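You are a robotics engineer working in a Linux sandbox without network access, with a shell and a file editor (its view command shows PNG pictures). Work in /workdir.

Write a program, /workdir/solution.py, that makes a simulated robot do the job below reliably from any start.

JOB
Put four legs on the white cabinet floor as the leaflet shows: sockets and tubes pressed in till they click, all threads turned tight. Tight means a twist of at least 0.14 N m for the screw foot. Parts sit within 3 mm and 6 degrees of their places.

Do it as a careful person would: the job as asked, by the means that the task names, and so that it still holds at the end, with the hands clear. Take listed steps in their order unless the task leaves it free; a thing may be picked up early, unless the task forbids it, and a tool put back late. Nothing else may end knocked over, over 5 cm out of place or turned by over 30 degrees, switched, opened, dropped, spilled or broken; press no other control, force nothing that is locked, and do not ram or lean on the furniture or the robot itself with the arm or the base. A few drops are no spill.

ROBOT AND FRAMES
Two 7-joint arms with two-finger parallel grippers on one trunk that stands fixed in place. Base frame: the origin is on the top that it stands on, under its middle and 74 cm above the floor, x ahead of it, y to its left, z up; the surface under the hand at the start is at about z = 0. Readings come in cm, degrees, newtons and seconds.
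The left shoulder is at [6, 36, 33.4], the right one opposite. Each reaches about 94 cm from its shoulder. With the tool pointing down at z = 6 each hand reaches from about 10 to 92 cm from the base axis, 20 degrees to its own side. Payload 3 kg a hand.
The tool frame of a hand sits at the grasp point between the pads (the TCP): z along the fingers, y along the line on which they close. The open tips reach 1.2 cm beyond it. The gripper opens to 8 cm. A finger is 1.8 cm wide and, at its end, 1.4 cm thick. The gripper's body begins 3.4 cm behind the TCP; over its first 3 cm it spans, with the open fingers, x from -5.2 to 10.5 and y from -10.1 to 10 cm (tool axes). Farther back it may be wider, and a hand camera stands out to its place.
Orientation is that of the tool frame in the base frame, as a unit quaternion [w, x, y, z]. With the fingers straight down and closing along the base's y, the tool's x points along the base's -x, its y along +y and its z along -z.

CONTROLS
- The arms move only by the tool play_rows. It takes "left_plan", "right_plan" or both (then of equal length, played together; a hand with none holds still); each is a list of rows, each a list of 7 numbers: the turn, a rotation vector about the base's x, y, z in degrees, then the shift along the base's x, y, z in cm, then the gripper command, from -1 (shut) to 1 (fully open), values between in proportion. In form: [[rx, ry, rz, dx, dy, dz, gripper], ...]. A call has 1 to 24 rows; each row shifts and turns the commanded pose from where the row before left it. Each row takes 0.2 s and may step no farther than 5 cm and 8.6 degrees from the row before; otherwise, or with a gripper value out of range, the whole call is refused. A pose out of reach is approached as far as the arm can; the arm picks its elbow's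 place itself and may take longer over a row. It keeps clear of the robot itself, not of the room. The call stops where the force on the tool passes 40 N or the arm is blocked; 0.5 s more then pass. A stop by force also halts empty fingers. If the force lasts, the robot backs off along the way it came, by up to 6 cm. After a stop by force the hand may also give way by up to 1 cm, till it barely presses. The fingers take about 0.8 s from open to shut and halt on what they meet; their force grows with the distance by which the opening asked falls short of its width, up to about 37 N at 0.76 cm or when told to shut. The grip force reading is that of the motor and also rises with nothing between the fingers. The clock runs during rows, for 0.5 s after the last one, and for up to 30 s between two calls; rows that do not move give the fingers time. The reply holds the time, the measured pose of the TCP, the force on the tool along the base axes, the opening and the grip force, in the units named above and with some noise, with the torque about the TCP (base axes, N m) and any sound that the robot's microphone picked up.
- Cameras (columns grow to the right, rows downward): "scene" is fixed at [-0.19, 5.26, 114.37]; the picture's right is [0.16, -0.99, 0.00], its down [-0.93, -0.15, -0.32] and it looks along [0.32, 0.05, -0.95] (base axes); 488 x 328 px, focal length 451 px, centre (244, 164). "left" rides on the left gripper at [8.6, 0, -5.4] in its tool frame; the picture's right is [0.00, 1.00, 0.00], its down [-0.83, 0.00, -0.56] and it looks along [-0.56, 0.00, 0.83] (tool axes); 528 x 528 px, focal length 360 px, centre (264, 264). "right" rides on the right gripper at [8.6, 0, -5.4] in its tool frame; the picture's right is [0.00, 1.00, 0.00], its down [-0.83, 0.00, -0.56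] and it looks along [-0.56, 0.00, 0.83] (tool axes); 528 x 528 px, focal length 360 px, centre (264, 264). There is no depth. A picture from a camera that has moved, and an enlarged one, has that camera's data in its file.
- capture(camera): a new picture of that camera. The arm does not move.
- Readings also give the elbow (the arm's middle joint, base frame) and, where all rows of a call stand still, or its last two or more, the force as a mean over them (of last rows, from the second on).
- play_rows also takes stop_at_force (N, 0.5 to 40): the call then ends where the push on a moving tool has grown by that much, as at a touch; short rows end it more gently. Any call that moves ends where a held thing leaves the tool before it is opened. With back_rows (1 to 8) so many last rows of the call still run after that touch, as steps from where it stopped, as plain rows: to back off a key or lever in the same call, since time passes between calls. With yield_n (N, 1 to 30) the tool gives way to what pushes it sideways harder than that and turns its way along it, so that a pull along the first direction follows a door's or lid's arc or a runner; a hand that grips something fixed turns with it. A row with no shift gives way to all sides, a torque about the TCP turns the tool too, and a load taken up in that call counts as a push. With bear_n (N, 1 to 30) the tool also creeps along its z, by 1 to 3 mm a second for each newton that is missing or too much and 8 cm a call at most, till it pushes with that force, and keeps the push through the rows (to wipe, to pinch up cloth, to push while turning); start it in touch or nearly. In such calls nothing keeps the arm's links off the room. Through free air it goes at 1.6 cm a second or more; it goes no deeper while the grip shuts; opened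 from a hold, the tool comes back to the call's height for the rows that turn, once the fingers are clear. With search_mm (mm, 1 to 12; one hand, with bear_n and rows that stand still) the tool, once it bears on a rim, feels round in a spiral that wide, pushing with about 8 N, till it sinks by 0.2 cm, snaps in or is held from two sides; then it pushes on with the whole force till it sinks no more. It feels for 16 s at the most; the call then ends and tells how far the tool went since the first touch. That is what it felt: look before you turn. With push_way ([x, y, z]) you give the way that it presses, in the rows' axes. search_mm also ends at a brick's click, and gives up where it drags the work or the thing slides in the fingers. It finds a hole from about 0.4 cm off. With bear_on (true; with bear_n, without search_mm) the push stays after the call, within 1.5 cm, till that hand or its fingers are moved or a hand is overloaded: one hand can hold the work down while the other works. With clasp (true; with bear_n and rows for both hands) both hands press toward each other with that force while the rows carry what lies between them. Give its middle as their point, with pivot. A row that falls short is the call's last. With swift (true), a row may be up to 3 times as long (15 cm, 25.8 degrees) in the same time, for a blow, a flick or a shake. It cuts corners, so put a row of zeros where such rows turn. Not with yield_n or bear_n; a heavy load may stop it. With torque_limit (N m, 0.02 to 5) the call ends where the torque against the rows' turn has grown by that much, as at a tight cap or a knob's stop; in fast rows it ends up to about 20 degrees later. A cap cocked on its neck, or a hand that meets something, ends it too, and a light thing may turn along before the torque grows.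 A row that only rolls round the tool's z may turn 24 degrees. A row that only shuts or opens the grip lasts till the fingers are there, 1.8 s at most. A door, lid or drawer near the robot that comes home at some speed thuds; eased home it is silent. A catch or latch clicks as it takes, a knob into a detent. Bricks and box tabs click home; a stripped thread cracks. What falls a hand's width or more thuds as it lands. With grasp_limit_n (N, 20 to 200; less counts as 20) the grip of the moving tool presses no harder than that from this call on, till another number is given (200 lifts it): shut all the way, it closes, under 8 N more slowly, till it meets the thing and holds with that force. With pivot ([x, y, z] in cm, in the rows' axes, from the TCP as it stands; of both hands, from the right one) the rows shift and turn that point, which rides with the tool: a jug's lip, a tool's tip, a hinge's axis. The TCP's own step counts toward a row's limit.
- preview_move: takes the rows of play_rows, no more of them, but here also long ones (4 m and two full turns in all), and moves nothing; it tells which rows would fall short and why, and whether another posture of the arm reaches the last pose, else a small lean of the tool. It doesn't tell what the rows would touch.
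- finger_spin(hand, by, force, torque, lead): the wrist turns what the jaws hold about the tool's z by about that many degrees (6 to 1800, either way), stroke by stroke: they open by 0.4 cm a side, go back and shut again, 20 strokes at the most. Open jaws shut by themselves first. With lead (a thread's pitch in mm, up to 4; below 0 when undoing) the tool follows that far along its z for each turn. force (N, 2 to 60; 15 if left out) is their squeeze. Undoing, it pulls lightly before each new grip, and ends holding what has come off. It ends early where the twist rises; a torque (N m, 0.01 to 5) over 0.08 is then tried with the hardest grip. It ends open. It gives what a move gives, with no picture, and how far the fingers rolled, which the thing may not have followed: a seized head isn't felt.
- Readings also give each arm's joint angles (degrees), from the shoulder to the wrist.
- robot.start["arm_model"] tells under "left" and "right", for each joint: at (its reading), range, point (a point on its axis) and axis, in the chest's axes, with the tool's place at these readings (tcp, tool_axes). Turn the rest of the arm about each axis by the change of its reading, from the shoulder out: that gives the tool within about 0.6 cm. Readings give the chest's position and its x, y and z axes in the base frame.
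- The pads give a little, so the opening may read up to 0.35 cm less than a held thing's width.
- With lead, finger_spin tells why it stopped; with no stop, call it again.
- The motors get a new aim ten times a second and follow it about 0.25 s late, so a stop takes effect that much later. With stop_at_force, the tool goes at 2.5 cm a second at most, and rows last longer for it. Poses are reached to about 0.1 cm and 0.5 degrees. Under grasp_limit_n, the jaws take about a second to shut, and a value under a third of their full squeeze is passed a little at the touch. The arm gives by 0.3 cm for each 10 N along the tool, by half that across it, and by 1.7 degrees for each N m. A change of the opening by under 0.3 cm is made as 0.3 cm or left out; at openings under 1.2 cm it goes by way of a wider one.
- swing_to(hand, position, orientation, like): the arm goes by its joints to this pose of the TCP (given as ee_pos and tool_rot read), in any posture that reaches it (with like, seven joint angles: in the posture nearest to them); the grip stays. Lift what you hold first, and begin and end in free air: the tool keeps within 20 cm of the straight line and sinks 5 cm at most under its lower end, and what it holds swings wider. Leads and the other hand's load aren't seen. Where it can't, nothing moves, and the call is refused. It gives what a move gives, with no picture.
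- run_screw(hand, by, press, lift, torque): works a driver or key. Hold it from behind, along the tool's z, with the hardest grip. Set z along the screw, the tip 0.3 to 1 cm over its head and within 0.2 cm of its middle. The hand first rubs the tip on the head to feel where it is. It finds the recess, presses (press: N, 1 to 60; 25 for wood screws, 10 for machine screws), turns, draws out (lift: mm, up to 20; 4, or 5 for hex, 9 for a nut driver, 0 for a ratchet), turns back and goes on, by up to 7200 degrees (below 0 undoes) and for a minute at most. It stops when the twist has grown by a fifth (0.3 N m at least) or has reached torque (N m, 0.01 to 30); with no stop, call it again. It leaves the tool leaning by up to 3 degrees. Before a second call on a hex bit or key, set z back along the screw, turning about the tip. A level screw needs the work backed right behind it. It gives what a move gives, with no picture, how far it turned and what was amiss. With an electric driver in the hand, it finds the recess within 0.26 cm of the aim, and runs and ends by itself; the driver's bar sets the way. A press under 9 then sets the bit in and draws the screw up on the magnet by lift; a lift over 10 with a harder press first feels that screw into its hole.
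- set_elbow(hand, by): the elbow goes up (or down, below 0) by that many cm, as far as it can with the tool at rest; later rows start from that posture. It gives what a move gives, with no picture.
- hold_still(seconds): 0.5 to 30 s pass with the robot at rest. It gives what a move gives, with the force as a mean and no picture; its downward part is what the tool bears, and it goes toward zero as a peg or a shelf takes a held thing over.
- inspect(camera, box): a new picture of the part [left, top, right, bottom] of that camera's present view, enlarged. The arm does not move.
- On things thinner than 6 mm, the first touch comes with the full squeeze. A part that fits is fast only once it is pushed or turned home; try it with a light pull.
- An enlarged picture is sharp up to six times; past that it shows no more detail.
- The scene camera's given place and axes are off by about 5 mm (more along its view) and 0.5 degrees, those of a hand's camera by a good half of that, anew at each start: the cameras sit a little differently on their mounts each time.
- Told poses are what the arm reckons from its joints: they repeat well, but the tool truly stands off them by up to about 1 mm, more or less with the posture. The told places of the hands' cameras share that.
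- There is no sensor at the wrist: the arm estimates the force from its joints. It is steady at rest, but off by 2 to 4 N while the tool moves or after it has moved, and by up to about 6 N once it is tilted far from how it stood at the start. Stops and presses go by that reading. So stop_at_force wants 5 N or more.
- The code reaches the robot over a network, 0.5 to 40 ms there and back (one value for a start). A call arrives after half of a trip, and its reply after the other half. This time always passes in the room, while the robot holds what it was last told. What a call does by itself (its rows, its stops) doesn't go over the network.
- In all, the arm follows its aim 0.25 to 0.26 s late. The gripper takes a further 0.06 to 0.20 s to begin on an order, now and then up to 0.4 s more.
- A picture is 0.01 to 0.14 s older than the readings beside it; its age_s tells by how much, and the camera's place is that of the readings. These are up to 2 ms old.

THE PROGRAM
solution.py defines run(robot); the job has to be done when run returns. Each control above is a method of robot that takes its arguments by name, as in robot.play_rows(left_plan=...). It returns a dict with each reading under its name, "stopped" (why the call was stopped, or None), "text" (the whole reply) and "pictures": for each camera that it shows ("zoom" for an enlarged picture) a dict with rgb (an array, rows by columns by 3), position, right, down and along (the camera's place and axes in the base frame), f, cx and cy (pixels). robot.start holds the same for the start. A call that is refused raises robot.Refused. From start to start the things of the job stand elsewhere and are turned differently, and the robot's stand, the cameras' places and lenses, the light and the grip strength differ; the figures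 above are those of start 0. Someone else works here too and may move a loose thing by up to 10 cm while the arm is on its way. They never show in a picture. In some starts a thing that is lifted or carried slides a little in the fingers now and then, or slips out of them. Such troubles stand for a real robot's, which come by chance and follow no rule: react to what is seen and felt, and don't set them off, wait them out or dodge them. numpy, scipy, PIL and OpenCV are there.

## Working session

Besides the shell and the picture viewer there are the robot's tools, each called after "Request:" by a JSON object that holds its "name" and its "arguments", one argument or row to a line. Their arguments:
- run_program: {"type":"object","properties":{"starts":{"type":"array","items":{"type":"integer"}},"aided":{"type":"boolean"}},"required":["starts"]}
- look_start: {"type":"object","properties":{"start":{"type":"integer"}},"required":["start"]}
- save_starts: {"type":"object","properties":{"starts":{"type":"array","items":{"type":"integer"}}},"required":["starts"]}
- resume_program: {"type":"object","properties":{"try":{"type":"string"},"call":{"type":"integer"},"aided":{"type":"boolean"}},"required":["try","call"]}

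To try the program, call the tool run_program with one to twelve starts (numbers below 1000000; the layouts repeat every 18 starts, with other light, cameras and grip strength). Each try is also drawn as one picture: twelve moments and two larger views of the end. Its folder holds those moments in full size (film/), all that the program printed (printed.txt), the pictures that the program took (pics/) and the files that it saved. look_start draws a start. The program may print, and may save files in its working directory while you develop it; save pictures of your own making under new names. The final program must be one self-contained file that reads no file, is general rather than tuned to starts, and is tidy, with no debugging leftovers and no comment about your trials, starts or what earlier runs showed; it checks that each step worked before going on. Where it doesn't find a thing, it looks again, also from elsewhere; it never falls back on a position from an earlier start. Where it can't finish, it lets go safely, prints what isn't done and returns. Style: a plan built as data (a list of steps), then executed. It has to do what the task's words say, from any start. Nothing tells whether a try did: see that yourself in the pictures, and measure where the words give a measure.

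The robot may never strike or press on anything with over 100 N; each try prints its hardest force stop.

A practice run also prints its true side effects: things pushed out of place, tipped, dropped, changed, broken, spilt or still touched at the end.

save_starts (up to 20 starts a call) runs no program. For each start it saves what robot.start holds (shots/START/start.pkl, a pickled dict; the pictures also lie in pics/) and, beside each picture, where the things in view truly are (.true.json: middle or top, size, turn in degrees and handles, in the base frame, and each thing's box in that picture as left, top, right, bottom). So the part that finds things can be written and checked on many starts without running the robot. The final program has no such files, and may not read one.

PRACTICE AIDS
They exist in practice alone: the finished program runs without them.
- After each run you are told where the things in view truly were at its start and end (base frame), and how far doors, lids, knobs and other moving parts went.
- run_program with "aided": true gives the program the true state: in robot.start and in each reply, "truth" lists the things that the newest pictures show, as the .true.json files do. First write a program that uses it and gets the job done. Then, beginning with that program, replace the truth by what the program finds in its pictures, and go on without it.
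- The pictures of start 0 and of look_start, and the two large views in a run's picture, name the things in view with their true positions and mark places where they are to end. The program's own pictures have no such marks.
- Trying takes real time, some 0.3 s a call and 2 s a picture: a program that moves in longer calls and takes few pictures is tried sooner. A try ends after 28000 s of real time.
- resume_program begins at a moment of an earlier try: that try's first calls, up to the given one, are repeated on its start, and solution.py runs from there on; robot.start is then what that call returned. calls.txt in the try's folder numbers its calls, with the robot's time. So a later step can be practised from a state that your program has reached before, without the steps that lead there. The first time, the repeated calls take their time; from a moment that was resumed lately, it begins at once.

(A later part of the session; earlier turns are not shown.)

View /workdir/pics/m1.png

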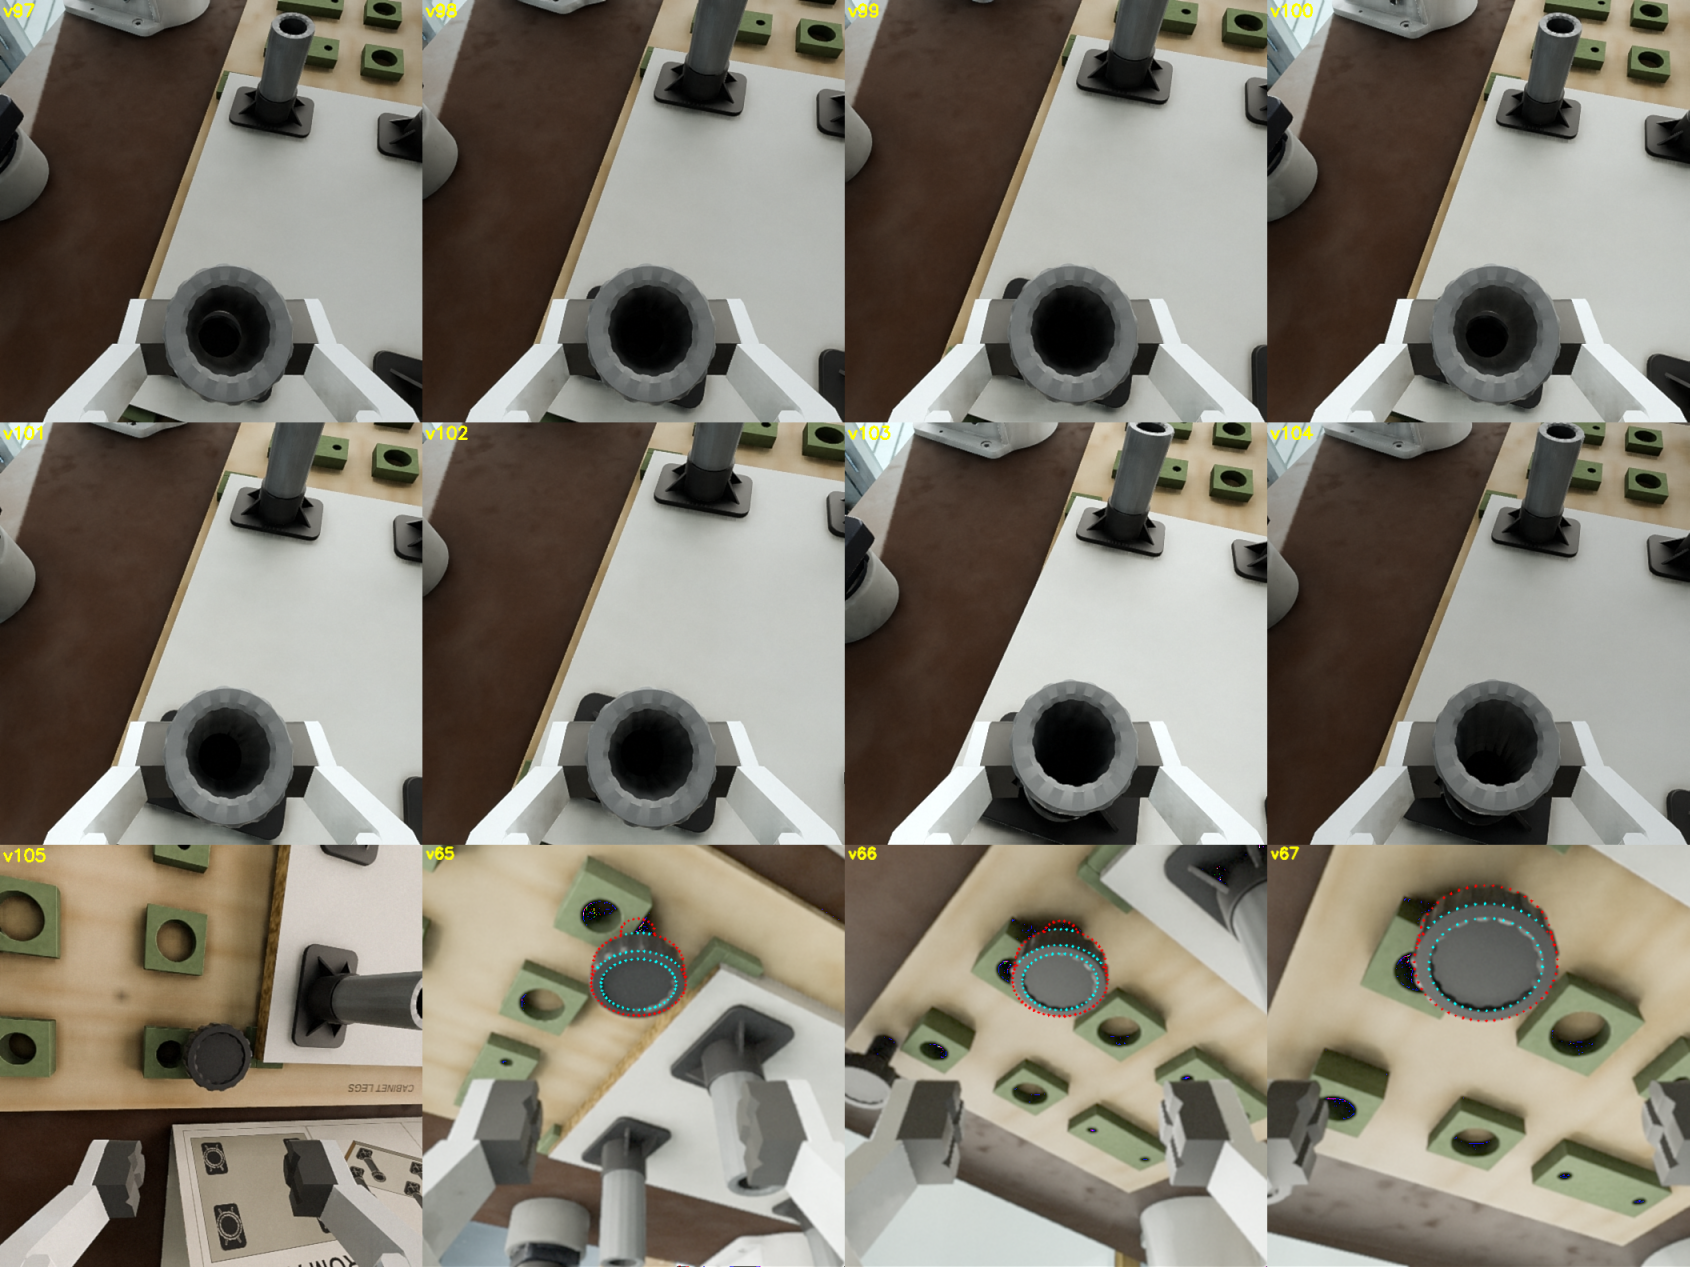

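```bash
cd /workdir; ls; wc -l src/*.py; cat build.py ed.py
```

```text
a.txt
a2.txt
b.txt
b2.txt
build.py
c0.txt
c1.txt
d0.txt
d1.txt
dev
e1.py
e2.py
e3.py
e4.py
ed.py
edges.pkl
mkresume.py
mont.py
pics
runs
shots
show.sh
solution.py
solution_033.py
src
src_033
src_bak024
src_bak027
src_bak031
src_bak032
src_pretidy
start0
t.py
t1.py
t2.py
t_all.sh
t_carry.py
t_choice.py
t_close.py
t_col.py
t_cov.py
t_dims.py
t_dry.py
t_edge.py
t_edge2.py
t_edge3.py
t_held.py
t_ins.py
t_kin.py
t_moves.py
t_park.py
t_plan.py
t_reach.py
t_reg.py
t_short.py
t_surv.py
t_surv2.py
t_why.py
tab.py
   189 src/a_geometry.py
   108 src/b_kit.py
   165 src/c_body.py
   375 src/d_arm.py
   237 src/e_sight.py
   276 src/f_parts.py
   254 src/g_grasps.py
   201 src/h_looking.py
   297 src/i_skills.py
    89 src/j_plan.py
  2191 total
import sys,glob
def lib(): return ''.join(open(f).read() for f in sorted(glob.glob('/workdir/src/*.py')))
if __name__=='__main__':
    open('/workdir/solution.py','w').write(lib()+''.join('\n\n'+open(f).read() for f in sys.argv[1:]))
def sub(f,a,b,n=1):
    f='/workdir/'+(f if '/' in f else 'src/'+f); s=open(f).read(); assert s.count(a)>=1,(f,a); open(f,'w').write(s.replace(a,b,n))
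def between(f,a,b,new):
    f='/workdir/'+(f if '/' in f else 'src/'+f); s=open(f).read(); i=s.index(a); j=s.index(b,i) if b else len(s); open(f,'w').write(s[:i]+new+s[j:])
```

```bash
cd /workdir; cat src/a_*.py src/b_*.py
```

```text
"""Put four legs (socket, tube, screw foot) on the white cabinet floor.

The hand cameras find the floor by its holes and the loose parts by their outlines. Every
grasp and every path is planned against that picture of the table, and every step is checked
by sight, sound or touch before the next one begins.

Lengths are in cm and angles in degrees. A pose is a 4 x 4 matrix in the base frame.
"""
import functools
import itertools
from dataclasses import dataclass, field

import cv2
import numpy as np
from scipy.optimize import least_squares
from scipy.sparse.csgraph import dijkstra
from scipy.spatial.distance import cdist
from scipy.spatial.transform import Rotation


class Setback(Exception):
    """A step did not work out; it may be tried again after a fresh look."""


# --------------------------------------------------------------------------------------------
# Geometry
# --------------------------------------------------------------------------------------------

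X, Y, UP = np.eye(3)
TOOL_DOWN = np.diag([-1.0, 1.0, -1.0])


def length(vectors):
    return np.linalg.norm(vectors, axis=-1)


def unit(vectors):
    return vectors / np.maximum(length(vectors), 1e-9)[..., None]


def combine(*choices):
    """Every combination of some choices, as one flat array for each of them."""
    return [grid.ravel() for grid in np.meshgrid(*choices)]


def turn(axis, degrees):
    """Rotation matrices about a unit axis, one for each angle."""
    angle = np.radians(degrees)[..., None, None]
    cross = np.cross(np.eye(3), axis)
    return np.eye(3) + np.sin(angle) * cross + (1 - np.cos(angle)) * (cross @ cross)


def pose(position=(0, 0, 0), rotation=np.eye(3)):
    position = np.asarray(position, float)
    result = np.zeros(np.broadcast_shapes(position.shape[:-1], rotation.shape[:-2]) + (4, 4))
    result[..., :3, :3], result[..., :3, 3], result[..., 3, 3] = rotation, position, 1
    return result


def nudge(six):
    """The pose given by a shift (cm) and a rotation vector (radians)."""
    return pose(six[:3], Rotation.from_rotvec(six[3:]).as_matrix())


def shifted(poses, shift):
    return pose(poses[..., :3, 3] + shift, poses[..., :3, :3])


def place_points(poses, points):
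    return points @ np.swapaxes(poses[..., :3, :3], -1, -2) + poses[..., None, :3, 3]


def difference(start, end):
    """Shift (cm) and rotation vector (degrees) that lead from one pose to another."""
    rotation = end[..., :3, :3] @ np.swapaxes(start[..., :3, :3], -1, -2)
    return (end[..., :3, 3] - start[..., :3, 3],
            Rotation.from_matrix(rotation).as_rotvec(degrees=True))


def angle_between(a, b):
    return np.degrees(np.arccos(np.clip(np.sum(unit(a) * unit(b), axis=-1), -1, 1)))


def tilt_of(poses):
    return angle_between(poses[..., :3, 2], UP)


def frame_from(first, second):
    """The rotation whose x is the first direction and whose y lies toward the second."""
    x = unit(first)
    z = unit(np.cross(x, second))
    return np.stack(np.broadcast_arrays(x, np.cross(z, x), z), axis=-1)


def tool_rotation(yaw=0.0, pitch=0.0, roll=0.0):
    """Fingers down, then leaning; at a positive pitch the camera's side of the hand is up."""
    return turn(UP, yaw) @ turn(X, roll) @ turn(Y, pitch) @ TOOL_DOWN


class Solid:
    """A box with rounded upright edges; fully rounded, it is a cylinder."""

    def __init__(self, where, half, rounding=0.0):
        self.pose, self.half, self.rounding = where, np.asarray(half, float), rounding
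        reach = np.abs(where[:3, :3]) @ self.half
        self.low, self.high = where[:3, 3] - reach, where[:3, 3] + reach

    def moved(self, by):
        return Solid(by @ self.pose, self.half, self.rounding)

    def distance(self, points):
        x, y, z = (np.abs((points - self.pose[:3, 3]) @ self.pose[:3, :3]) - self.half).T
        x, y = x + self.rounding, y + self.rounding
        side = (np.hypot(np.maximum(x, 0), np.maximum(y, 0))
                + np.minimum(np.maximum(x, y), 0) - self.rounding)
        return (np.hypot(np.maximum(side, 0), np.maximum(z, 0))
                + np.minimum(np.maximum(side, z), 0)).T

    def blocks(self, points, eye):
        """Whether the solid stands between each point and an eye."""
        start = self.pose[:3, :3].T @ (points - self.pose[:3, 3]).T
        way = self.pose[:3, :3].T @ (eye - points).T + 1e-9
        middles, spans = -start / way, np.abs((self.half[:, None] - 0.03) / way)
        enter, leave = (middles - spans).max(0, initial=0), (middles + spans).min(0, initial=1)
        nearest = np.clip(-np.sum(start[:2] * way[:2], 0) / np.sum(way[:2] ** 2, 0), enter, leave)
        radius = np.hypot(*self.half[:2] - self.rounding) + self.rounding - 0.03
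        return (enter < leave) & (np.hypot(*start[:2] + nearest * way[:2]) < radius)

    def outline(self, spacing):
        """Points round the cross-section and their outward normals, in the solid's frame."""
        inner = self.half[:2] - self.rounding
        count = max(2, round(self.rounding * np.pi / 2 / spacing))
        corner = (np.arange(count) + 0.5) * 90 / count
        points, normals = [], []
        for quarter, sign in enumerate(([1, 1], [-1, 1], [-1, -1], [1, -1])):
            arc = turn(UP, 90 * quarter + corner)[:, :2, 0]
            if self.rounding:
                points.append(inner * sign + self.rounding * arc)
                normals.append(arc)
            out, along = turn(UP, 90.0 * quarter)[:2, :2].T
            steps = int(np.ceil(2 * inner[1 - quarter % 2] / spacing))
            offsets = ((np.arange(steps) + 0.5) * 2 / max(steps, 1) - 1) * inner[1 - quarter % 2]
            points.append(out * self.half[:2] + offsets[:, None] * along)
            normals.append(np.tile(out, (steps, 1)))
        return [np.pad(np.concatenate(rows), ((0, 0), (0, 1))) for rows in (points, normals)]

    def rims(self, spacing=0.5):
        """Points round both end faces: enough to span the solid."""
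        ring = (self.outline(spacing)[0] if self.rounding else
                np.array([[1, 1, 0], [1, -1, 0], [-1, 1, 0], [-1, -1, 0]]) * self.half)
        end = UP * self.half
        return place_points(self.pose, np.concatenate([ring + end, ring - end]))

    def skin(self, spacing):
        """Points all over the surface of a plain box."""
        steps = [np.linspace(-1, 1, int(np.ceil(2 * h / spacing)) + 1) for h in self.half]
        grid = np.array(list(itertools.product(*steps)))
        return place_points(self.pose, grid[np.abs(grid).max(1) == 1] * self.half)


def box(xs, ys, zs, rounding=0.0):
    spans = np.array([xs, ys, zs], float)
    return Solid(pose(spans.mean(1)), np.abs(spans[:, 1] - spans[:, 0]) / 2, rounding)


def cylinder(radius, zs, x=0.0, y=0.0):
    return box((x - radius, x + radius), (y - radius, y + radius), zs, radius)


def clearance(solids, points, reach=4.0):
    """Distance of each point from the nearest solid, counted up to the reach."""
    flat = points.reshape(-1, 3)
    gaps = np.full(len(flat), float(reach))
    x, y, z = np.ascontiguousarray(flat.T)
    low, high = flat.min(0, initial=1e3) - reach, flat.max(0, initial=-1e3) + reach
    for solid in solids:
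        if (solid.low > high).any() or (solid.high < low).any():
            continue
        (x0, y0, z0), (x1, y1, z1) = solid.low - reach, solid.high + reach
        near = np.flatnonzero((x > x0) & (x < x1) & (y > y0) & (y < y1) & (z > z0) & (z < z1))
        gaps[near] = np.minimum(gaps[near], solid.distance(flat[near]))
    return gaps.reshape(points.shape[:-1])


def ball_gaps(points, centres, radii):
    """Distance of each point from the nearest of some balls."""
    squared = (np.sum(points ** 2, -1)[..., :, None] + np.sum(centres ** 2, -1)[..., None, :]
               - 2 * points @ np.swapaxes(centres, -1, -2))
    return (np.sqrt(np.maximum(squared, 0)) - radii).min(-1)


# --------------------------------------------------------------------------------------------
# The kit
# --------------------------------------------------------------------------------------------

EDGE_SPACING = 0.3


@dataclass(eq=False)
class Kind:
    """The shape of a part. Its origin is its middle; z points up once it is fitted."""
    name: str
    solids: list
    mouths: list = field(default_factory=list)      # (radius, z) of rims round its hollows
    bore: float = 0.0       # radius of a hole right through it
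    ribs: list = field(default_factory=list)        # in the fingers' way, but hard to see
    grips: list = field(default_factory=list)       # (width, x, z, cost) where the pads may hold it
    pinches: list = field(default_factory=list)     # (width, z, radius) for holding it end to end
    rests: tuple = ()       # tilts about its x at which it lies still on a flat top
    round: bool = True      # it fits at any turn about its z; else at two, half a turn apart
    snaps: bool = True      # it clicks as it goes home
    seat: float = 0.0       # height of its middle over the floor's top when it is home
    entry: float = 0.0      # it meets the mouth of its place this far above home
    loose: float = 0.0      # and slides in without force until this far above home
    push: float = 0.0       # N with which the hand bears on it as it goes in

    def __post_init__(self):
        self.points = np.concatenate([solid.rims(1.0) for solid in self.solids])
        self.edges = [edges_of(solid) for solid in self.solids]
        for radius, z in self.mouths:
            self.edges.append(edges_of(cylinder(radius, (z - 0.01, z)))[:, -1:])


def edges_of(solid):
    """Rings round a solid from end to end, as points and the normals of its side there."""
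    ring, normals = solid.outline(EDGE_SPACING)
    heights = np.linspace(-1, 1, int(2 * solid.half[2] / EDGE_SPACING) + 2) * solid.half[2]
    order = np.argsort(np.arctan2(ring[:, 1], ring[:, 0]))
    points = ring[order] + heights[:, None, None] * UP + solid.pose[:3, 3]
    return np.stack(np.broadcast_arrays(points, normals[order]))


def socket_rib(angle):
    sloping = pose(rotation=turn(UP, angle)) @ pose((2.2, 0, 0), turn(Y, 50.0))
    return box((-1.1, 1.1), (-0.15, 0.15), (-0.4, 0.4)).moved(sloping)


SOCKET = Kind('socket',
              [box((-4.16, 4.16), (-2.65, 2.65), (-1.05, -0.59), 0.8), cylinder(1.95, (-0.59, 2.0)),
               cylinder(0.46, (-2.07, -1.07), x=3.2), cylinder(0.46, (-2.07, -1.07), x=-3.2)],
              mouths=[(1.5, 2.0)], ribs=[socket_rib(a) for a in (25.0, -25.0, 155.0, -155.0)],
              grips=[(3.9, 0, 0.9, 0), (3.9, 0, 1.4, 0.4), (3.9, 0, 1.8, 1.5),
                     (5.3, 0, -0.8, 2), (0.9, 3.2, -2.25, 3), (0.9, -3.2, -2.25, 3)],
              pinches=[(3.05, 0.5, 1.7)], rests=(0, 25, 104, 180), round=False,
              seat=1.07, entry=1.0, loose=0.12, push=30)
TUBE = Kind('tube', [cylinder(1.72, (-1.92, 4.05)), cylinder(1.5, (-4.04, -1.92))],
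            mouths=[(1.08, 4.06), (1.0, -4.0)], bore=1.08,
            grips=[(3.4, 0, z, abs(z - 1) / 5) for z in (-1, 0, 1, 2, 3.1)] + [(3.0, 0, -3.2, 1)],
            rests=(0, 90, 180), seat=5.0, entry=2.25, loose=0.12, push=30)
FOOT = Kind('foot', [cylinder(2.52, (0.86, 2.25)), cylinder(1.02, (-2.21, 0.86))],
            mouths=[(2.0, 2.26)],
            grips=[(5.1, 0, 1.5, 0), (2.0, 0, -0.7, 0.3), (2.0, 0, -1.4, 0.8)],
            rests=(0, 64, 90, 180), snaps=False, seat=8.42, entry=3.0, loose=1.2, push=9)
KINDS = (SOCKET, TUBE, FOOT)
THREAD_PITCH = 0.3
TIGHTENING_TORQUE = 0.35    # N m: over the 0.14 asked for by more than the reading's doubt

LEAFLET = Kind('leaflet', [
    box((-0.1, 0.1), (-21, 21), (-28.2, 0)).moved(pose((0, 0, 26.5), turn(Y, lean)))
    for lean in (20.0, -20.0)] + [box((-9.7, 9.7), (-21, 21), (-0.1, 0.2))])

# The floor's frame has its origin in the middle of its top face.
BOARD_HEIGHT, FLOOR_HEIGHT = 1.5, 3.3
LEGS = {'far right': np.array([7.5, -11.5, 0]), 'far left': np.array([7.5, 11.5, 0]),
        'near left': np.array([-7.5, 11.5, 0]), 'near right': np.array([-7.5, -11.5, 0])}
LEG_PLACES = np.array(list(LEGS.values()))
HOLES = np.concatenate([LEG_PLACES - 3.2 * X, LEG_PLACES + 3.2 * X])
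HOLE_RADIUS = 0.48
FLOOR = box((-13.2, 13.2), (-16.5, 16.5), (-9, 0))
BOARD = box((-14.7, 18.3), (-43, 43), (-9, BOARD_HEIGHT - FLOOR_HEIGHT))
HOLDERS = [box((x - long / 2, x + long / 2), (y - wide / 2, y + wide / 2), (-1.8, top))
           for x, long, wide, top in [(-5.7, 9, 4.2, -0.5), (4.3, 4.6, 4.6, -0.6),
                                      (13, 4.2, 4.2, 0.2)]
           for y in (-35, -24.5, 24.5, 35)]
BRACKETS = [box((x * 10.2, x * 14.2), (y * 13.5, y * 17.5), (-1.8, -0.7))
            for x in (-1, 1) for y in (-1, 1)]


@dataclass(eq=False)
class Part:
    """One piece of the kit, where it is thought to be."""
    kind: Kind
    pose: np.ndarray
    fitted: bool = False    # it stands in its place on the floor
    quality: float = 0.0    # how well the pictures bear out its pose

    @property
    def middle(self):
        return self.pose[:3, 3]

    @property
    def tip(self):
        """The middle of the end that goes in first."""
        return self.middle + self.kind.points[:, 2].min() * self.pose[:3, 2]

    def solids(self):
        return [solid.moved(self.pose) for solid in self.kind.solids + self.kind.ribs]
```

```bash
cd /workdir; cat src/c_*.py src/d_*.py | head -c 29000
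```

```text
# --------------------------------------------------------------------------------------------
# The robot's body
# --------------------------------------------------------------------------------------------

TABLE = box((-200, 200), (-200, 200), (-50, 0))
CAMERA_POST = [cylinder(4.8, (0, 9)), box((-12.7, 7.4), (-2.7, 2.7), (8.8, 11.3)),
               cylinder(1.8, (0, 105)).moved(pose((-0.3, 0, 11), turn(Y, -12.7)))]
CAMERA_MOUNT = pose((8.6, 0, -5.4), np.array([Y, unit(np.array([-0.827, 0, -0.562])),
                                              unit(np.array([-0.562, 0, 0.827]))]).T)
HOUSING = box((-2.1, 2.1), (-10.1, 10.1), (-11, -3.4))
PLUG = box((-5.2, -2.9), (-1.7, 1.7), (-8.3, -4.5))
CAMERA = box((-1.5, 1.5), (-1.2, 1.2), (-2.4, 0)).moved(CAMERA_MOUNT)
PALM = np.concatenate([HOUSING.skin(2.3), PLUG.skin(2.0), CAMERA.skin(1.6),
                       np.linspace((3, 0, -9), (8, 0, -7), 4)])
FINGERTIP = np.array([(x * (0.9 if z < 1.1 else 0.55), y, z) for x in (-1, -0.5, 0, 0.5, 1)
                      for y in (0, 0.7, 1.4) for z in (1.2, 0.85, 0.15, -0.6)])
FINGER_SHANK = np.array([(x, y, z) for x in (-1.1, 0, 1.1) for y, z in (
    (1.8, -1.4), (2.4, -2.4), (2.4, -3.3), (1.1, -1.5), (0.9, -2.4))])
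HAND_OUTLINE = np.concatenate([HOUSING.skin(5.1), PLUG.rims(), CAMERA.rims(),
                               np.linspace((0, -5.4, 1), (0, 5.4, 1), 5)])
HAND_BALLS = np.array([(0, y, -7, 4.2) for y in np.linspace(-7.5, 7.5, 5)]
                      + [(0, y, -1, 2.6) for y in np.linspace(-4.5, 4.5, 4)]
                      + [(-3.5, 0, -6.4, 3), (5, 0, -8, 2.5), (9.2, 0, -6.6, 2.5)])
PAD_MIDDLE = 0.3            # how far the pads' middle lies beyond the TCP
EMPTY_OPENING = 0.4         # no part is as thin as this


def finger_solids(opening):
    return [solid for side in (-1, 1) for solid in (
        box((-0.95, 0.95), side * (opening / 2 + np.array([0, 1.5])), (-0.7, 1.25)),
        box((-1.15, 1.15), side * (opening / 2 + np.array([0.6, 2.0])), (-1.6, -0.6)),
        box((-1.2, 1.2), side * (opening / 2 + np.array([0.9, 2.6])), (-3.5, -1.6)))]


def finger_points(opening):
    """Points on both fingers in the tool frame, for one opening or for many."""
    outward = np.multiply.outer(opening, Y / 2)[..., None, :]
    finger = np.concatenate([FINGERTIP, FINGER_SHANK]) + outward
    return np.concatenate([finger, finger * [1, -1, 1]], axis=-2)


def base_solids(shoulder):
    """The fixed foot of an arm."""
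    solids = [cylinder(7.5, (0, 6)), cylinder(6.6, (6, 14)), box((-15.5, 1), (-9.6, 9.6), (0, 1.5)),
              box((-15.5, 0), (-8.4, 8.4), (0, 5)), box((-15.5, 0), (-7.2, 7.2), (0, 11))]
    return [solid.moved(pose(shoulder * [1, 1, 0])) for solid in solids]


class Chain:
    """Kinematics and bulk of one arm."""

    # Its balls: up to the elbow, up to the wrist, from the shoulder on, from the wrist on.
    TRUNK, LIMB, MOVING, WRIST = slice(17), slice(26), slice(8, None), slice(26, None)

    def __init__(self, model, chest):
        self.low, self.high = np.array(model['range']).T
        self.axes, self.points = unit(np.array(model['axis'])), np.array(model['point']) + chest
        rotation = Rotation.from_matrix(np.array(model['tool_axes']).T).as_matrix()
        self.tool = pose(np.array(model['tcp']) + chest, rotation)
        self.tool, self.points, axes = self.forward(-np.array(model['at']))
        self.axes = np.round(axes)
        self.shoulder = self.points[1]
        self.side = np.sign(self.shoulder[1])

    def forward(self, joints):
        """The tool's pose, and a point on each joint's axis with that axis."""
        rotation, shift, points, axes = np.eye(3), np.zeros(joints.shape[:-1] + (3,)), [], []
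        for index, (point, axis) in enumerate(zip(self.points, self.axes)):
            points.append(rotation @ point + shift)
            rotation = rotation @ turn(axis, joints[..., index])
            axes.append(rotation @ axis)
            shift = points[-1] - rotation @ point
        return pose(shift, rotation) @ self.tool, np.stack(points, -2), np.stack(axes, -2)

    def margin(self, joints):
        return np.minimum(joints - self.low, self.high - joints)

    def postures(self, tools, step=8.0, least_margin=5.0):
        """Joint angles that reach each tool pose, and the index of the pose that each reaches.

        With the last joint given, the wrist's place fixes the elbow's angle, and the forearm
        has to stand at a right angle to the sixth axis: that leaves four closed-form answers.
        """
        spins = np.arange(self.low[6] + least_margin + 1, self.high[6] - least_margin, step)
        which, last = combine(np.arange(len(tools)), spins)
        hand = tools[which] @ np.linalg.inv(self.tool)
        link6 = hand[:, :3, :3] @ turn(self.axes[6], -last)
        flange = place_points(hand, self.points[6:])[:, 0]
        span = flange + link6 @ (self.points[5] - self.points[6]) - self.shoulder
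        upper, lower = self.points[3] - self.shoulder, self.points[5] - self.points[3]
        cosine = ((np.sum(span ** 2, 1) - upper @ upper - lower @ lower)
                  / (2 * length(upper) * length(lower)))
        elbow = np.degrees(np.arccos(np.clip(cosine, -1, 1))) + angle_between(upper, lower)
        bend = turn(self.axes[3], elbow)
        rest_span, rest_forearm = upper + bend @ lower, bend @ UP
        sixth = link6 @ self.axes[5]
        frame = frame_from(span, sixth)
        along = np.sum(unit(rest_span) * rest_forearm, 1)
        across = -along * np.sum(sixth * frame[..., 0], 1) / np.sum(sixth * frame[..., 1], 1)
        aside = 1 - along ** 2 - across ** 2
        found = []
        for sign, lean in itertools.product((1, -1), repeat=2):
            local = np.stack([along, across, sign * np.sqrt(np.maximum(aside, 0))], 1)
            forearm = np.einsum('nij,nj->ni', frame, local)
            arm = frame_from(span, forearm) @ np.swapaxes(frame_from(rest_span, rest_forearm), 1, 2)
            wrist = np.swapaxes(arm @ bend, 1, 2) @ link6
            joints = np.degrees(np.stack([
                np.arctan2(lean * arm[:, 1, 2], lean * arm[:, 0, 2]),
                lean * np.arccos(np.clip(arm[:, 2, 2], -1, 1)),
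                np.arctan2(lean * arm[:, 2, 1], -lean * arm[:, 2, 0]), np.zeros(len(arm)),
                np.arctan2(-wrist[:, 0, 1], wrist[:, 1, 1]),
                np.arctan2(-wrist[:, 2, 0], wrist[:, 2, 2]), np.zeros(len(arm))], 1))
            joints *= self.axes.sum(1)
            joints[:, 3], joints[:, 6] = elbow, last
            good = (np.abs(cosine) < 1) & (aside > 0) & (self.margin(joints).min(1) > least_margin)
            found.append((joints[good], which[good]))
        return [np.concatenate(column) for column in zip(*found)]

    def jacobian(self, joints):
        tool, points, axes = self.forward(joints)
        levers = np.cross(axes, tool[..., None, :3, 3] - points) / 40
        return tool, np.swapaxes(np.concatenate([levers, axes], -1), -1, -2)

    def follow(self, joints, goals, steps=6):
        """The postures that straight rows lead through, and how far they end from the goals."""
        start = self.forward(joints)[0]
        shift, rotation = difference(start, goals)
        path = []
        for share in np.minimum(np.arange(1, steps + 2) / steps, 1):
            turned = Rotation.from_rotvec(share * rotation, degrees=True).as_matrix()
            tool, jacobian = self.jacobian(joints)
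            aim = pose(start[:, :3, 3] + share * shift, turned @ start[:, :3, :3])
            to_go = difference(tool, aim)
            error = np.concatenate([to_go[0] / 40, np.radians(to_go[1])], 1)[..., None]
            flipped = np.swapaxes(jacobian, 1, 2)
            change = flipped @ np.linalg.solve(jacobian @ flipped + 1e-4 * np.eye(6), error)
            joints = joints + np.degrees(change[..., 0])
            path.append(joints)
        return np.stack(path, 1), length(difference(self.forward(joints)[0], goals)[0])

    def balls(self, joints):
        """The tool's pose, and centres and radii of balls that cover the links."""
        tool, points, axes = self.forward(joints)
        shoulder, upper_end, elbow, wrist = (points[..., i, :] for i in (1, 2, 3, 5))
        forearm = axes[..., 4, :] * self.axes[4, 2]
        plate = -self.side * axes[..., 5, :] * self.axes[5, 1]
        tcp, sideways, ahead = (tool[..., :3, i] for i in (3, 1, 2))
        links = [
            (shoulder - 18 * UP, shoulder - 5 * UP, 5.8, 4),
            (shoulder - 7 * axes[..., 1, :], shoulder + 7 * axes[..., 1, :], 6.2, 4),
            (0.8 * shoulder + 0.2 * upper_end, 0.25 * shoulder + 0.75 * upper_end, 6.3, 5),
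            (elbow - 5.5 * axes[..., 3, :], elbow + 5.5 * axes[..., 3, :], 6.2, 4),
            (wrist - 33 * forearm, wrist - 22 * forearm, 6.2, 3),
            (wrist - 19 * forearm + 3 * plate, wrist - 4 * forearm + 8 * plate, 5.0, 6),
            (wrist - plate, wrist + 7.5 * plate, 5.6, 3),
            (tcp - 24.5 * ahead, tcp - 13 * ahead, 4.9, 4),
            (tcp - 12.5 * ahead - 7.5 * sideways, tcp - 12.5 * ahead + 7.5 * sideways, 2.4, 6)]
        starts, ends, radii, counts = zip(*links)
        centres = [np.linspace(*link, axis=-2) for link in zip(starts, ends, counts)]
        return tool, np.concatenate(centres, -2), np.repeat(radii, counts)

    def apart(self, joints, other_joints):
        """How far the links stand from each other in two postures, at the most."""
        return length(self.balls(joints)[1] - self.balls(other_joints)[1]).max()


class Arm:
    """One arm with its hand and camera: its latest readings and its plain moves."""

    def __init__(self, robot, name, sounds):
        self.robot, self.name, self.sounds = robot, name, sounds
        self.chain = Chain(robot.start['arm_model'][name], np.array(robot.start['chest position']))
        self.base = base_solids(self.chain.shoulder)
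        self.camera_error = np.eye(4)
        self.white = None       # the colour that its camera gives to the floor
        self.grip = 1.0
        self.load = None        # the part in the fingers
        self.hold = None        # its pose in the tool frame
        self.gripped = None     # the same as it was grasped, or as it was after its last slide
        self.trail = []         # postures that it has swung through
        self.refused = []       # postures that it would not swing to
        self.read(robot.start)

    def read(self, reply):
        w, x, y, z = reply[self.name + '_tool_rot']
        self.tool = pose(reply[self.name + '_ee_pos'], Rotation.from_quat([x, y, z, w]).as_matrix())
        self.joints = np.array(reply[self.name + '_joint angles'])
        self.opening = reply[self.name + '_opening']
        lines = reply.get('text', '').splitlines()
        self.sounds.extend(line for line in lines if line.startswith('heard'))
        if self.load:
            self.load.pose = self.tool @ self.hold
        return reply

    def call(self, control, **arguments):
        try:
            return self.read(getattr(self.robot, control)(**arguments))
        except self.robot.Refused as refusal:
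            raise Setback(f'the {self.name} arm refused to move: {refusal}') from None

    def play(self, steps, **options):
        """Play rows of a turn and a shift each; tell why they stopped, if they did."""
        rows = [[*map(float, step), float(self.grip)] for step in steps]
        for first in range(0, len(rows), 24):
            options[self.name + '_plan'] = rows[first:first + 24]
            stopped = self.call('play_rows', **options)['stopped']
            if stopped:
                return stopped
        return None

    def move(self, goal, pace=2.0, stop_at_force=15):
        """Go straight to a pose, by so many cm a row, unless something is in the way."""
        shift, rotation = difference(self.tool, goal)
        count = int(max(length(shift) / pace, length(rotation) / 6)) + 1
        step = np.concatenate([rotation, shift]) / count
        return self.play([step] * count, stop_at_force=stop_at_force)

    def is_at(self, goal, within=0.4):
        shift, rotation = difference(self.tool, goal)
        return length(shift) < within and length(rotation) < 8 * within

    def settle_at(self, goal, within=0.04):
        """Work off what friction in the joints has left of a move."""
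        for _ in range(3):
            if self.is_at(goal, within) or self.move(goal):
                break

    def open_to(self, width):
        self.grip = np.clip(width / 4 - 1, -1, 1)
        self.play(np.zeros((1, 6)))

    def swing(self, joints):
        """Go to a posture by the joints, unless the arm refuses that way."""
        goal = self.chain.forward(joints)[0]
        x, y, z, w = Rotation.from_matrix(goal[:3, :3]).as_quat().tolist()
        try:
            reply = self.robot.swing_to(hand=self.name, position=goal[:3, 3].tolist(),
                                        orientation=[w, x, y, z], like=joints.tolist())
        except self.robot.Refused:
            return False
        self.trail.append(self.joints)
        self.read(reply)
        self.check_load()
        if not self.is_at(goal, 1.5):
            raise Setback(f'the {self.name} arm was stopped on its way: {reply["stopped"]}')
        return True

    def hop_to(self, posture):
        """Swing along a line in joint space, in hops that bulge too little for the arm to seek
        its own way. The answer tells whether the arm has kept to that line up to its end."""
        for _ in range(20):
            line = np.linspace(self.joints, posture, 25)
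            places = self.chain.forward(line)[0][:, :3, 3]
            ends = [end for end in (24, 18, 13, 9, 6, 3) if is_direct(places[:end + 1])] or [1]
            reach = next((end for end in ends if self.swing(line[end])), None)
            if not reach or self.chain.apart(self.joints, line[reach]) > 9:
                self.refused.append(line[reach or ends[-1]])
                break
            if reach == 24:
                return True
        return False

    def check_load(self):
        if self.load and self.opening < EMPTY_OPENING:
            lost, self.load = self.load, None
            raise Setback(f'the {lost.kind.name} slipped out of the fingers')

    def hand_points(self):
        """Points on the hand and on its load, in the tool frame."""
        load = [place_points(self.hold, self.load.kind.points)] if self.load else []
        return np.concatenate([PALM, finger_points(self.opening), *load])

    def bulk(self, joints):
        """Centres and radii of balls that cover the links and the hand."""
        tool, centres, radii = self.chain.balls(joints)
        return (np.concatenate([centres, place_points(tool, HAND_BALLS[:, :3])]),
                np.concatenate([radii, HAND_BALLS[:, 3]]))


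# --------------------------------------------------------------------------------------------
# Moving without touching anything
# --------------------------------------------------------------------------------------------

# The arms stay over the bench, under the head of the post, and do not reach round behind it.
BOUNDS = [box((-200, 200), (-200, -88), (0, 200)), box((100, 200), (-200, 200), (0, 200)),
          box((-200, -38), (-200, 200), (0, 200)), box((-200, 5), (-10, 10), (75, 200)),
          box((-200, -10), (-1, 1), (0, 200))]
TRAVEL_MARGIN = 2.0
CRAMPED_STRETCH = np.array([14.0, 150.0])   # within it the hand, and the body, regain the margin
WAYS_OUT = 4 * unit(np.array([way for way in itertools.product((-1, 0, 1), repeat=3) if any(way)]))
PARKED = np.array([0.0, -32, 0, 105, 0, 75, 0])
# Where a load may be carried, from the straight line on the bench; the last skirts the leaflet.
LANES = np.array([(0, 0, 16), (0, 0, 21), (0, 0, 28), (-10, 0, 18)])


class Workspace:
    """All that stands on the table, and the ways through it."""

    def __init__(self, robot):
        self.sounds = []        # what has been heard during the present step
        self.arms = [Arm(robot, name, self.sounds) for name in ('left', 'right')]
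        self.floor = None       # the floor's pose, once it has been found
        self.bench = TABLE
        self.furniture = []     # floor, board, holders and leaflet
        self.leaflet = []
        self.screen = None      # it stands along the bench's left edge
        self.parts = []
        self.misses = []        # tool poses at which a grasp has failed
        self.random = np.random.default_rng(0)

    def other(self, arm):
        return self.arms[arm is self.arms[0]]

    def loose(self, kinds=KINDS):
        return [part for part in self.parts if part.kind in kinds and not part.fitted]

    def things(self, but=None):
        loads = [but] + [arm.load for arm in self.arms]
        return self.furniture + [solid for part in self.parts if part not in loads
                                 for solid in part.solids()]

    def obstacles(self, but=None):
        bases = [solid for arm in self.arms for solid in arm.base]
        return [TABLE, self.screen, *BOUNDS, *CAMERA_POST, *bases, *self.things(but)]

    def body_room(self, arm, joints, other_joints=PARKED):
        """How much more room the links have, and the hand beside the robot, than they need.

        The robot's own guard stops an arm a few cm short of either arm.
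        """
        other = self.other(arm)
        tool, centres, radii = arm.chain.balls(joints)
        hand, other_arm = place_points(tool, HAND_OUTLINE), other.bulk(other_joints)
        (links, sizes), (wrist, girths), trunk, limb = (
            (centres[..., span, :], radii[span])
            for span in (Chain.MOVING, Chain.WRIST, Chain.TRUNK, Chain.LIMB))
        gaps = [clearance(self.obstacles(), links, reach=10) - sizes - 1,
                clearance(CAMERA_POST, links, reach=11) - sizes - 2,
                clearance(arm.base + other.base, links, reach=12) - sizes - 3.2,
                clearance(arm.base, hand, reach=6) - 3,
                clearance(other.base, hand, reach=7) - 4.4,
                ball_gaps(links, *other_arm) - sizes - 3.2,
                ball_gaps(hand, *other_arm) - 4.6,
                ball_gaps(hand, *limb) - 4,
                ball_gaps(wrist, *trunk) - girths - 3.2]
        if arm.refused:
            gaps.append(np.abs(joints[..., None, :] - arm.refused).max(-1) / 4 - 2)
        return np.min([gap.min(-1) for gap in gaps], axis=0)

    def travel_room(self, arm, joints):
        """The spare room of the hand and of the body, for swinging through each posture."""
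        hand = place_points(arm.chain.forward(joints)[0], arm.hand_points())
        return np.stack([clearance(self.obstacles(), hand).min(-1) - TRAVEL_MARGIN,
                         self.body_room(arm, joints, self.other(arm).joints)], -1)

    @staticmethod
    def strain(arm, joints):
        """A cost for postures near a joint's end, stretched, bent back, wrung or low."""
        tight = np.maximum(0, 1 - arm.chain.margin(joints) / 25)
        _, lean, upper_twist, bend, lower_twist, wrist, _ = np.moveaxis(joints, -1, 0)
        elbow_height = arm.chain.forward(joints)[1][..., 3, 2]
        beyond = [(55 - bend) / 12, (-45 - lean) / 8, (np.abs(upper_twist) - 85) / 20,
                  (np.abs(lower_twist) - 110) / 30, -wrist / 20, (50 - elbow_height) / 25]
        return 3 * np.sum(tight ** 2, -1) + np.maximum(beyond, 0).sum(0)

    def best_posture(self, arm, tools, costs=0.0, onward=()):
        """The cheapest way to reach one of the tool poses and to go straight on from there.

        Each entry of `onward` holds, for each tool pose, a pose to go to from it. The answer
        is the cost, the index of the pose, and the postures at it and at each onward pose.
        """
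        if not len(tools):
            return None
        joints, which = arm.chain.postures(tools, step=8.0 if len(tools) < 30 else 16.0)
        away = np.abs(joints - arm.joints)
        total = (np.broadcast_to(costs, len(tools))[which] + self.strain(arm, joints)
                 + (away.max(1) + away.mean(1)) / 250)
        order = np.argsort(total)[:640]
        for batch in np.split(order, [40, 160]):
            room = self.body_room(arm, joints[batch]) if len(batch) else batch
            batch, room = batch[room > 0][:40], room[room > 0][:40]
            if not len(batch):
                continue
            stops, cost = [joints[batch]], total[batch]
            for goals in onward:
                path, miss = arm.chain.follow(stops[0], goals[which[batch]])
                fine = (miss < 0.1) & (arm.chain.margin(path).min((1, 2)) > 4)
                on_the_way = self.body_room(arm, path[:, 1::2]).min(1)
                room = np.minimum(room, np.where(fine, on_the_way, -1))
                cost = cost + (self.strain(arm, path).max(1) / 2
                               + np.abs(path[:, -1] - stops[0]).max(1) / 60)
                stops.append(path[:, -1])
            cost = np.where(room > 0, cost + np.maximum(0, 2 - room) / 1.5, np.inf)
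            best = np.argmin(cost)
            if np.isfinite(cost[best]):
                return cost[best], which[batch[best]], [stop[best] for stop in stops]
        return None

    def explore(self, arm, ends, is_free):
        """Grow a tree of free moves from each end; give the postures by which they join."""
        trees = [[[end]] for end in ends]
        for attempt in range(1200):
            trees.reverse()
            target = ends[attempt // 2 % 2] + self.random.normal(size=7) * (25 + attempt / 10)
            target = np.clip(target, arm.chain.low + 5, arm.chain.high - 5)
            branches = []
            for tree in trees:
                nearest = tree[np.argmin(cdist([target], [branch[-1] for branch in tree]))]
                stretch = free_stretch(nearest[-1], target, is_free)
                if len(stretch) < 3:
                    break
                if branches and np.array_equal(stretch[-1], target):
                    return np.array(branches[0][1:] + nearest[1:])
                target = stretch[min(len(stretch) - 2, 20)]
                tree.append(nearest + [target])
                branches.append(tree[-1])
        return np.zeros((0, 7))

    def swing_costs(self, arm, nodes):
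        """What it costs to swing between each two of some postures.

        A load is best kept low and far from the bench's edges: it stays there if it falls.
        """
        places = arm.chain.forward(np.linspace(nodes[:, None], nodes, 7))[0][..., :3, 3]
        middles, toll = (places[1:] + places[:-1]) / 2, 2.0
        if arm.load:
            inland = -self.bench.distance(middles * [1, 1, 0] - 25 * UP)
            toll = (middles[..., 2] / 8) ** 2 * (1 + np.maximum(0, 18 - inland) / 6)
        return cdist(nodes, nodes) + np.sum(toll * length(np.diff(places, axis=0)), 0) + 25

    def route(self, arm, goal):
        """Postures that lead to the goal: straight, over the top, or wherever there is a way."""
        chain, ends = arm.chain, np.array([arm.joints, goal])
        tools, room = chain.forward(ends)[0], self.travel_room(arm, ends)

        def is_free(joints, leeway=0.2):
            """Close to an end that is cramped itself, less room than the margin will do."""
            away = cdist(chain.forward(joints)[0][:, :3, 3], tools[:, :3, 3])
            nearness = np.maximum(0, 1 - away[..., None] / CRAMPED_STRETCH)
            least = (np.minimum(0, room - leeway) * nearness).min(1)
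            return np.all(self.travel_room(arm, joints) >= least, axis=1)

        raised = [chain.follow(ends, shifted(tools, rise * UP))[0][:, -1] for rise in (6, 14, 26)]
        level = [level_way(chain, ends, lane) for lane in LANES if arm.load]
        nodes = np.clip(np.vstack(raised + level + arm.trail[-8:]), chain.low + 5, chain.high - 5)
        nodes = np.concatenate([ends, nodes[is_free(nodes)]])
        for _ in range(3):
            way = cheapest_way(nodes, self.swing_costs(arm, nodes), is_free)
            if way is not None:
                return way
            more = self.explore(arm, ends, functools.partial(is_free, leeway=0.05))
            nodes = np.concatenate([nodes, more])
        arm.refused.append(goal)
        raise Setback(f'no free way was found for the {arm.name} arm')

    def ease(self, arm):
        """While the arm is too cramped to swing, shift the hand toward where it has more room."""
        for _ in range(4):
            now = self.travel_room(arm, arm.joints)
            if now[1] > -0.2:
                break
            goals = shifted(arm.tool, WAYS_OUT)
            path, miss = arm.chain.follow(np.tile(arm.joints, (len(goals), 1)), goals)
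            hand, body = self.travel_room(arm, path).T
            fine = ((miss < 0.1) & (arm.chain.margin(path[:, -1]).min(1) > 2)
                    & (hand.min(0) > min(0, now[0] - 0.2)) & (body[-1] > now[1]))
            if not fine.any():
                break
            arm.move(goals[np.argmax(np.where(fine, body[-1], -np.inf))])

    def travel(self, arm, goal):
        """Swing to a posture, by another way if the arm refuses one."""
        if goal is not PARKED:
            self.park(self.other(arm))
        for _ in range(4):
            self.ease(arm)
            if all(arm.hop_to(posture) for posture in self.route(arm, goal)):
                return
        raise Setback(f'the {arm.name} arm refused the ways that were planned')

    def aim_camera(self, arm, eyes, target, costs=0.0, rolls=np.arange(0.0, 360, 30)):
        """Bring the hand's camera to one of some places, looking at the target, if it can be."""
        upright = frame_from(target - eyes, X + 0.1 * Y)[:, None, :, [1, 2, 0]]
        tools = pose(eyes[:, None], upright @ turn(UP, rolls)) @ np.linalg.inv(CAMERA_MOUNT)
        costs = np.repeat(np.broadcast_to(costs, len(eyes)), len(rolls))
        tools = tools.reshape(-1, 4, 4)
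        free = clearance(self.obstacles(), place_points(tools, arm.hand_points())).min(1) > 3
        found = self.best_posture(arm, tools[free], costs[free])
        if found:
            self.travel(arm, found[2][0])
        return bool(found)

    def park(self, arm):
        """Hold the hand high up at the arm's own side, where it waits while the other works."""
        if np.abs(arm.joints - PARKED).max() > 10:
            self.travel(arm, PARKED)


def screen_at(y):
    return box((-200, 200), (y, 200), (0, 200))


def free_stretch(start, end, is_free):
    """The postures from a start toward an end, as far as they are free."""
    line = np.linspace(start, end, int(np.abs(end - start).max() / 2) + 3)
    return line[:np.argmin(np.append(is_free(line), False))]


def level_way(chain, ends, lane):
    """Postures between two others that take the hand along a straight and level lane."""
    between = np.linspace(*ends, 7)
    tools = chain.forward(between)[0]
    line = np.linspace(*tools[[0, -1], :3, 3], len(tools)) * [1, 1, 0] + lane
    return chain.follow(between, pose(line, tools[:, :3, :3]))[0][:, -1]


def cheapest_way(nodes, costs, is_free):
    """The cheapest free path from the first posture to the second by way of the others."""
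    free = set()
    while True:
        totals, before = dijkstra(costs, indices=0, return_predecessors=True)
        if np.isinf(totals[1]):
            return None
        path = [1]
        while path[0]:
            path.insert(0, before[path[0]])
        for a, b in set(zip(path, path[1:])) - free:
            if not np.array_equal(free_stretch(nodes[a], nodes[b], is_free)[-1:], nodes[[b]]):
                costs[a, b] = costs[b, a] = 0
                break
            free.add((a, b))
        else:
            return nodes[path[1:]]


def is_direct(places):
    chord = np.linspace(places[0], places[-1], len(places))
    return (length(places - chord).max() < 12
            and places[:, 2].min() > min(places[0, 2], places[-1, 2]) - 3)
```

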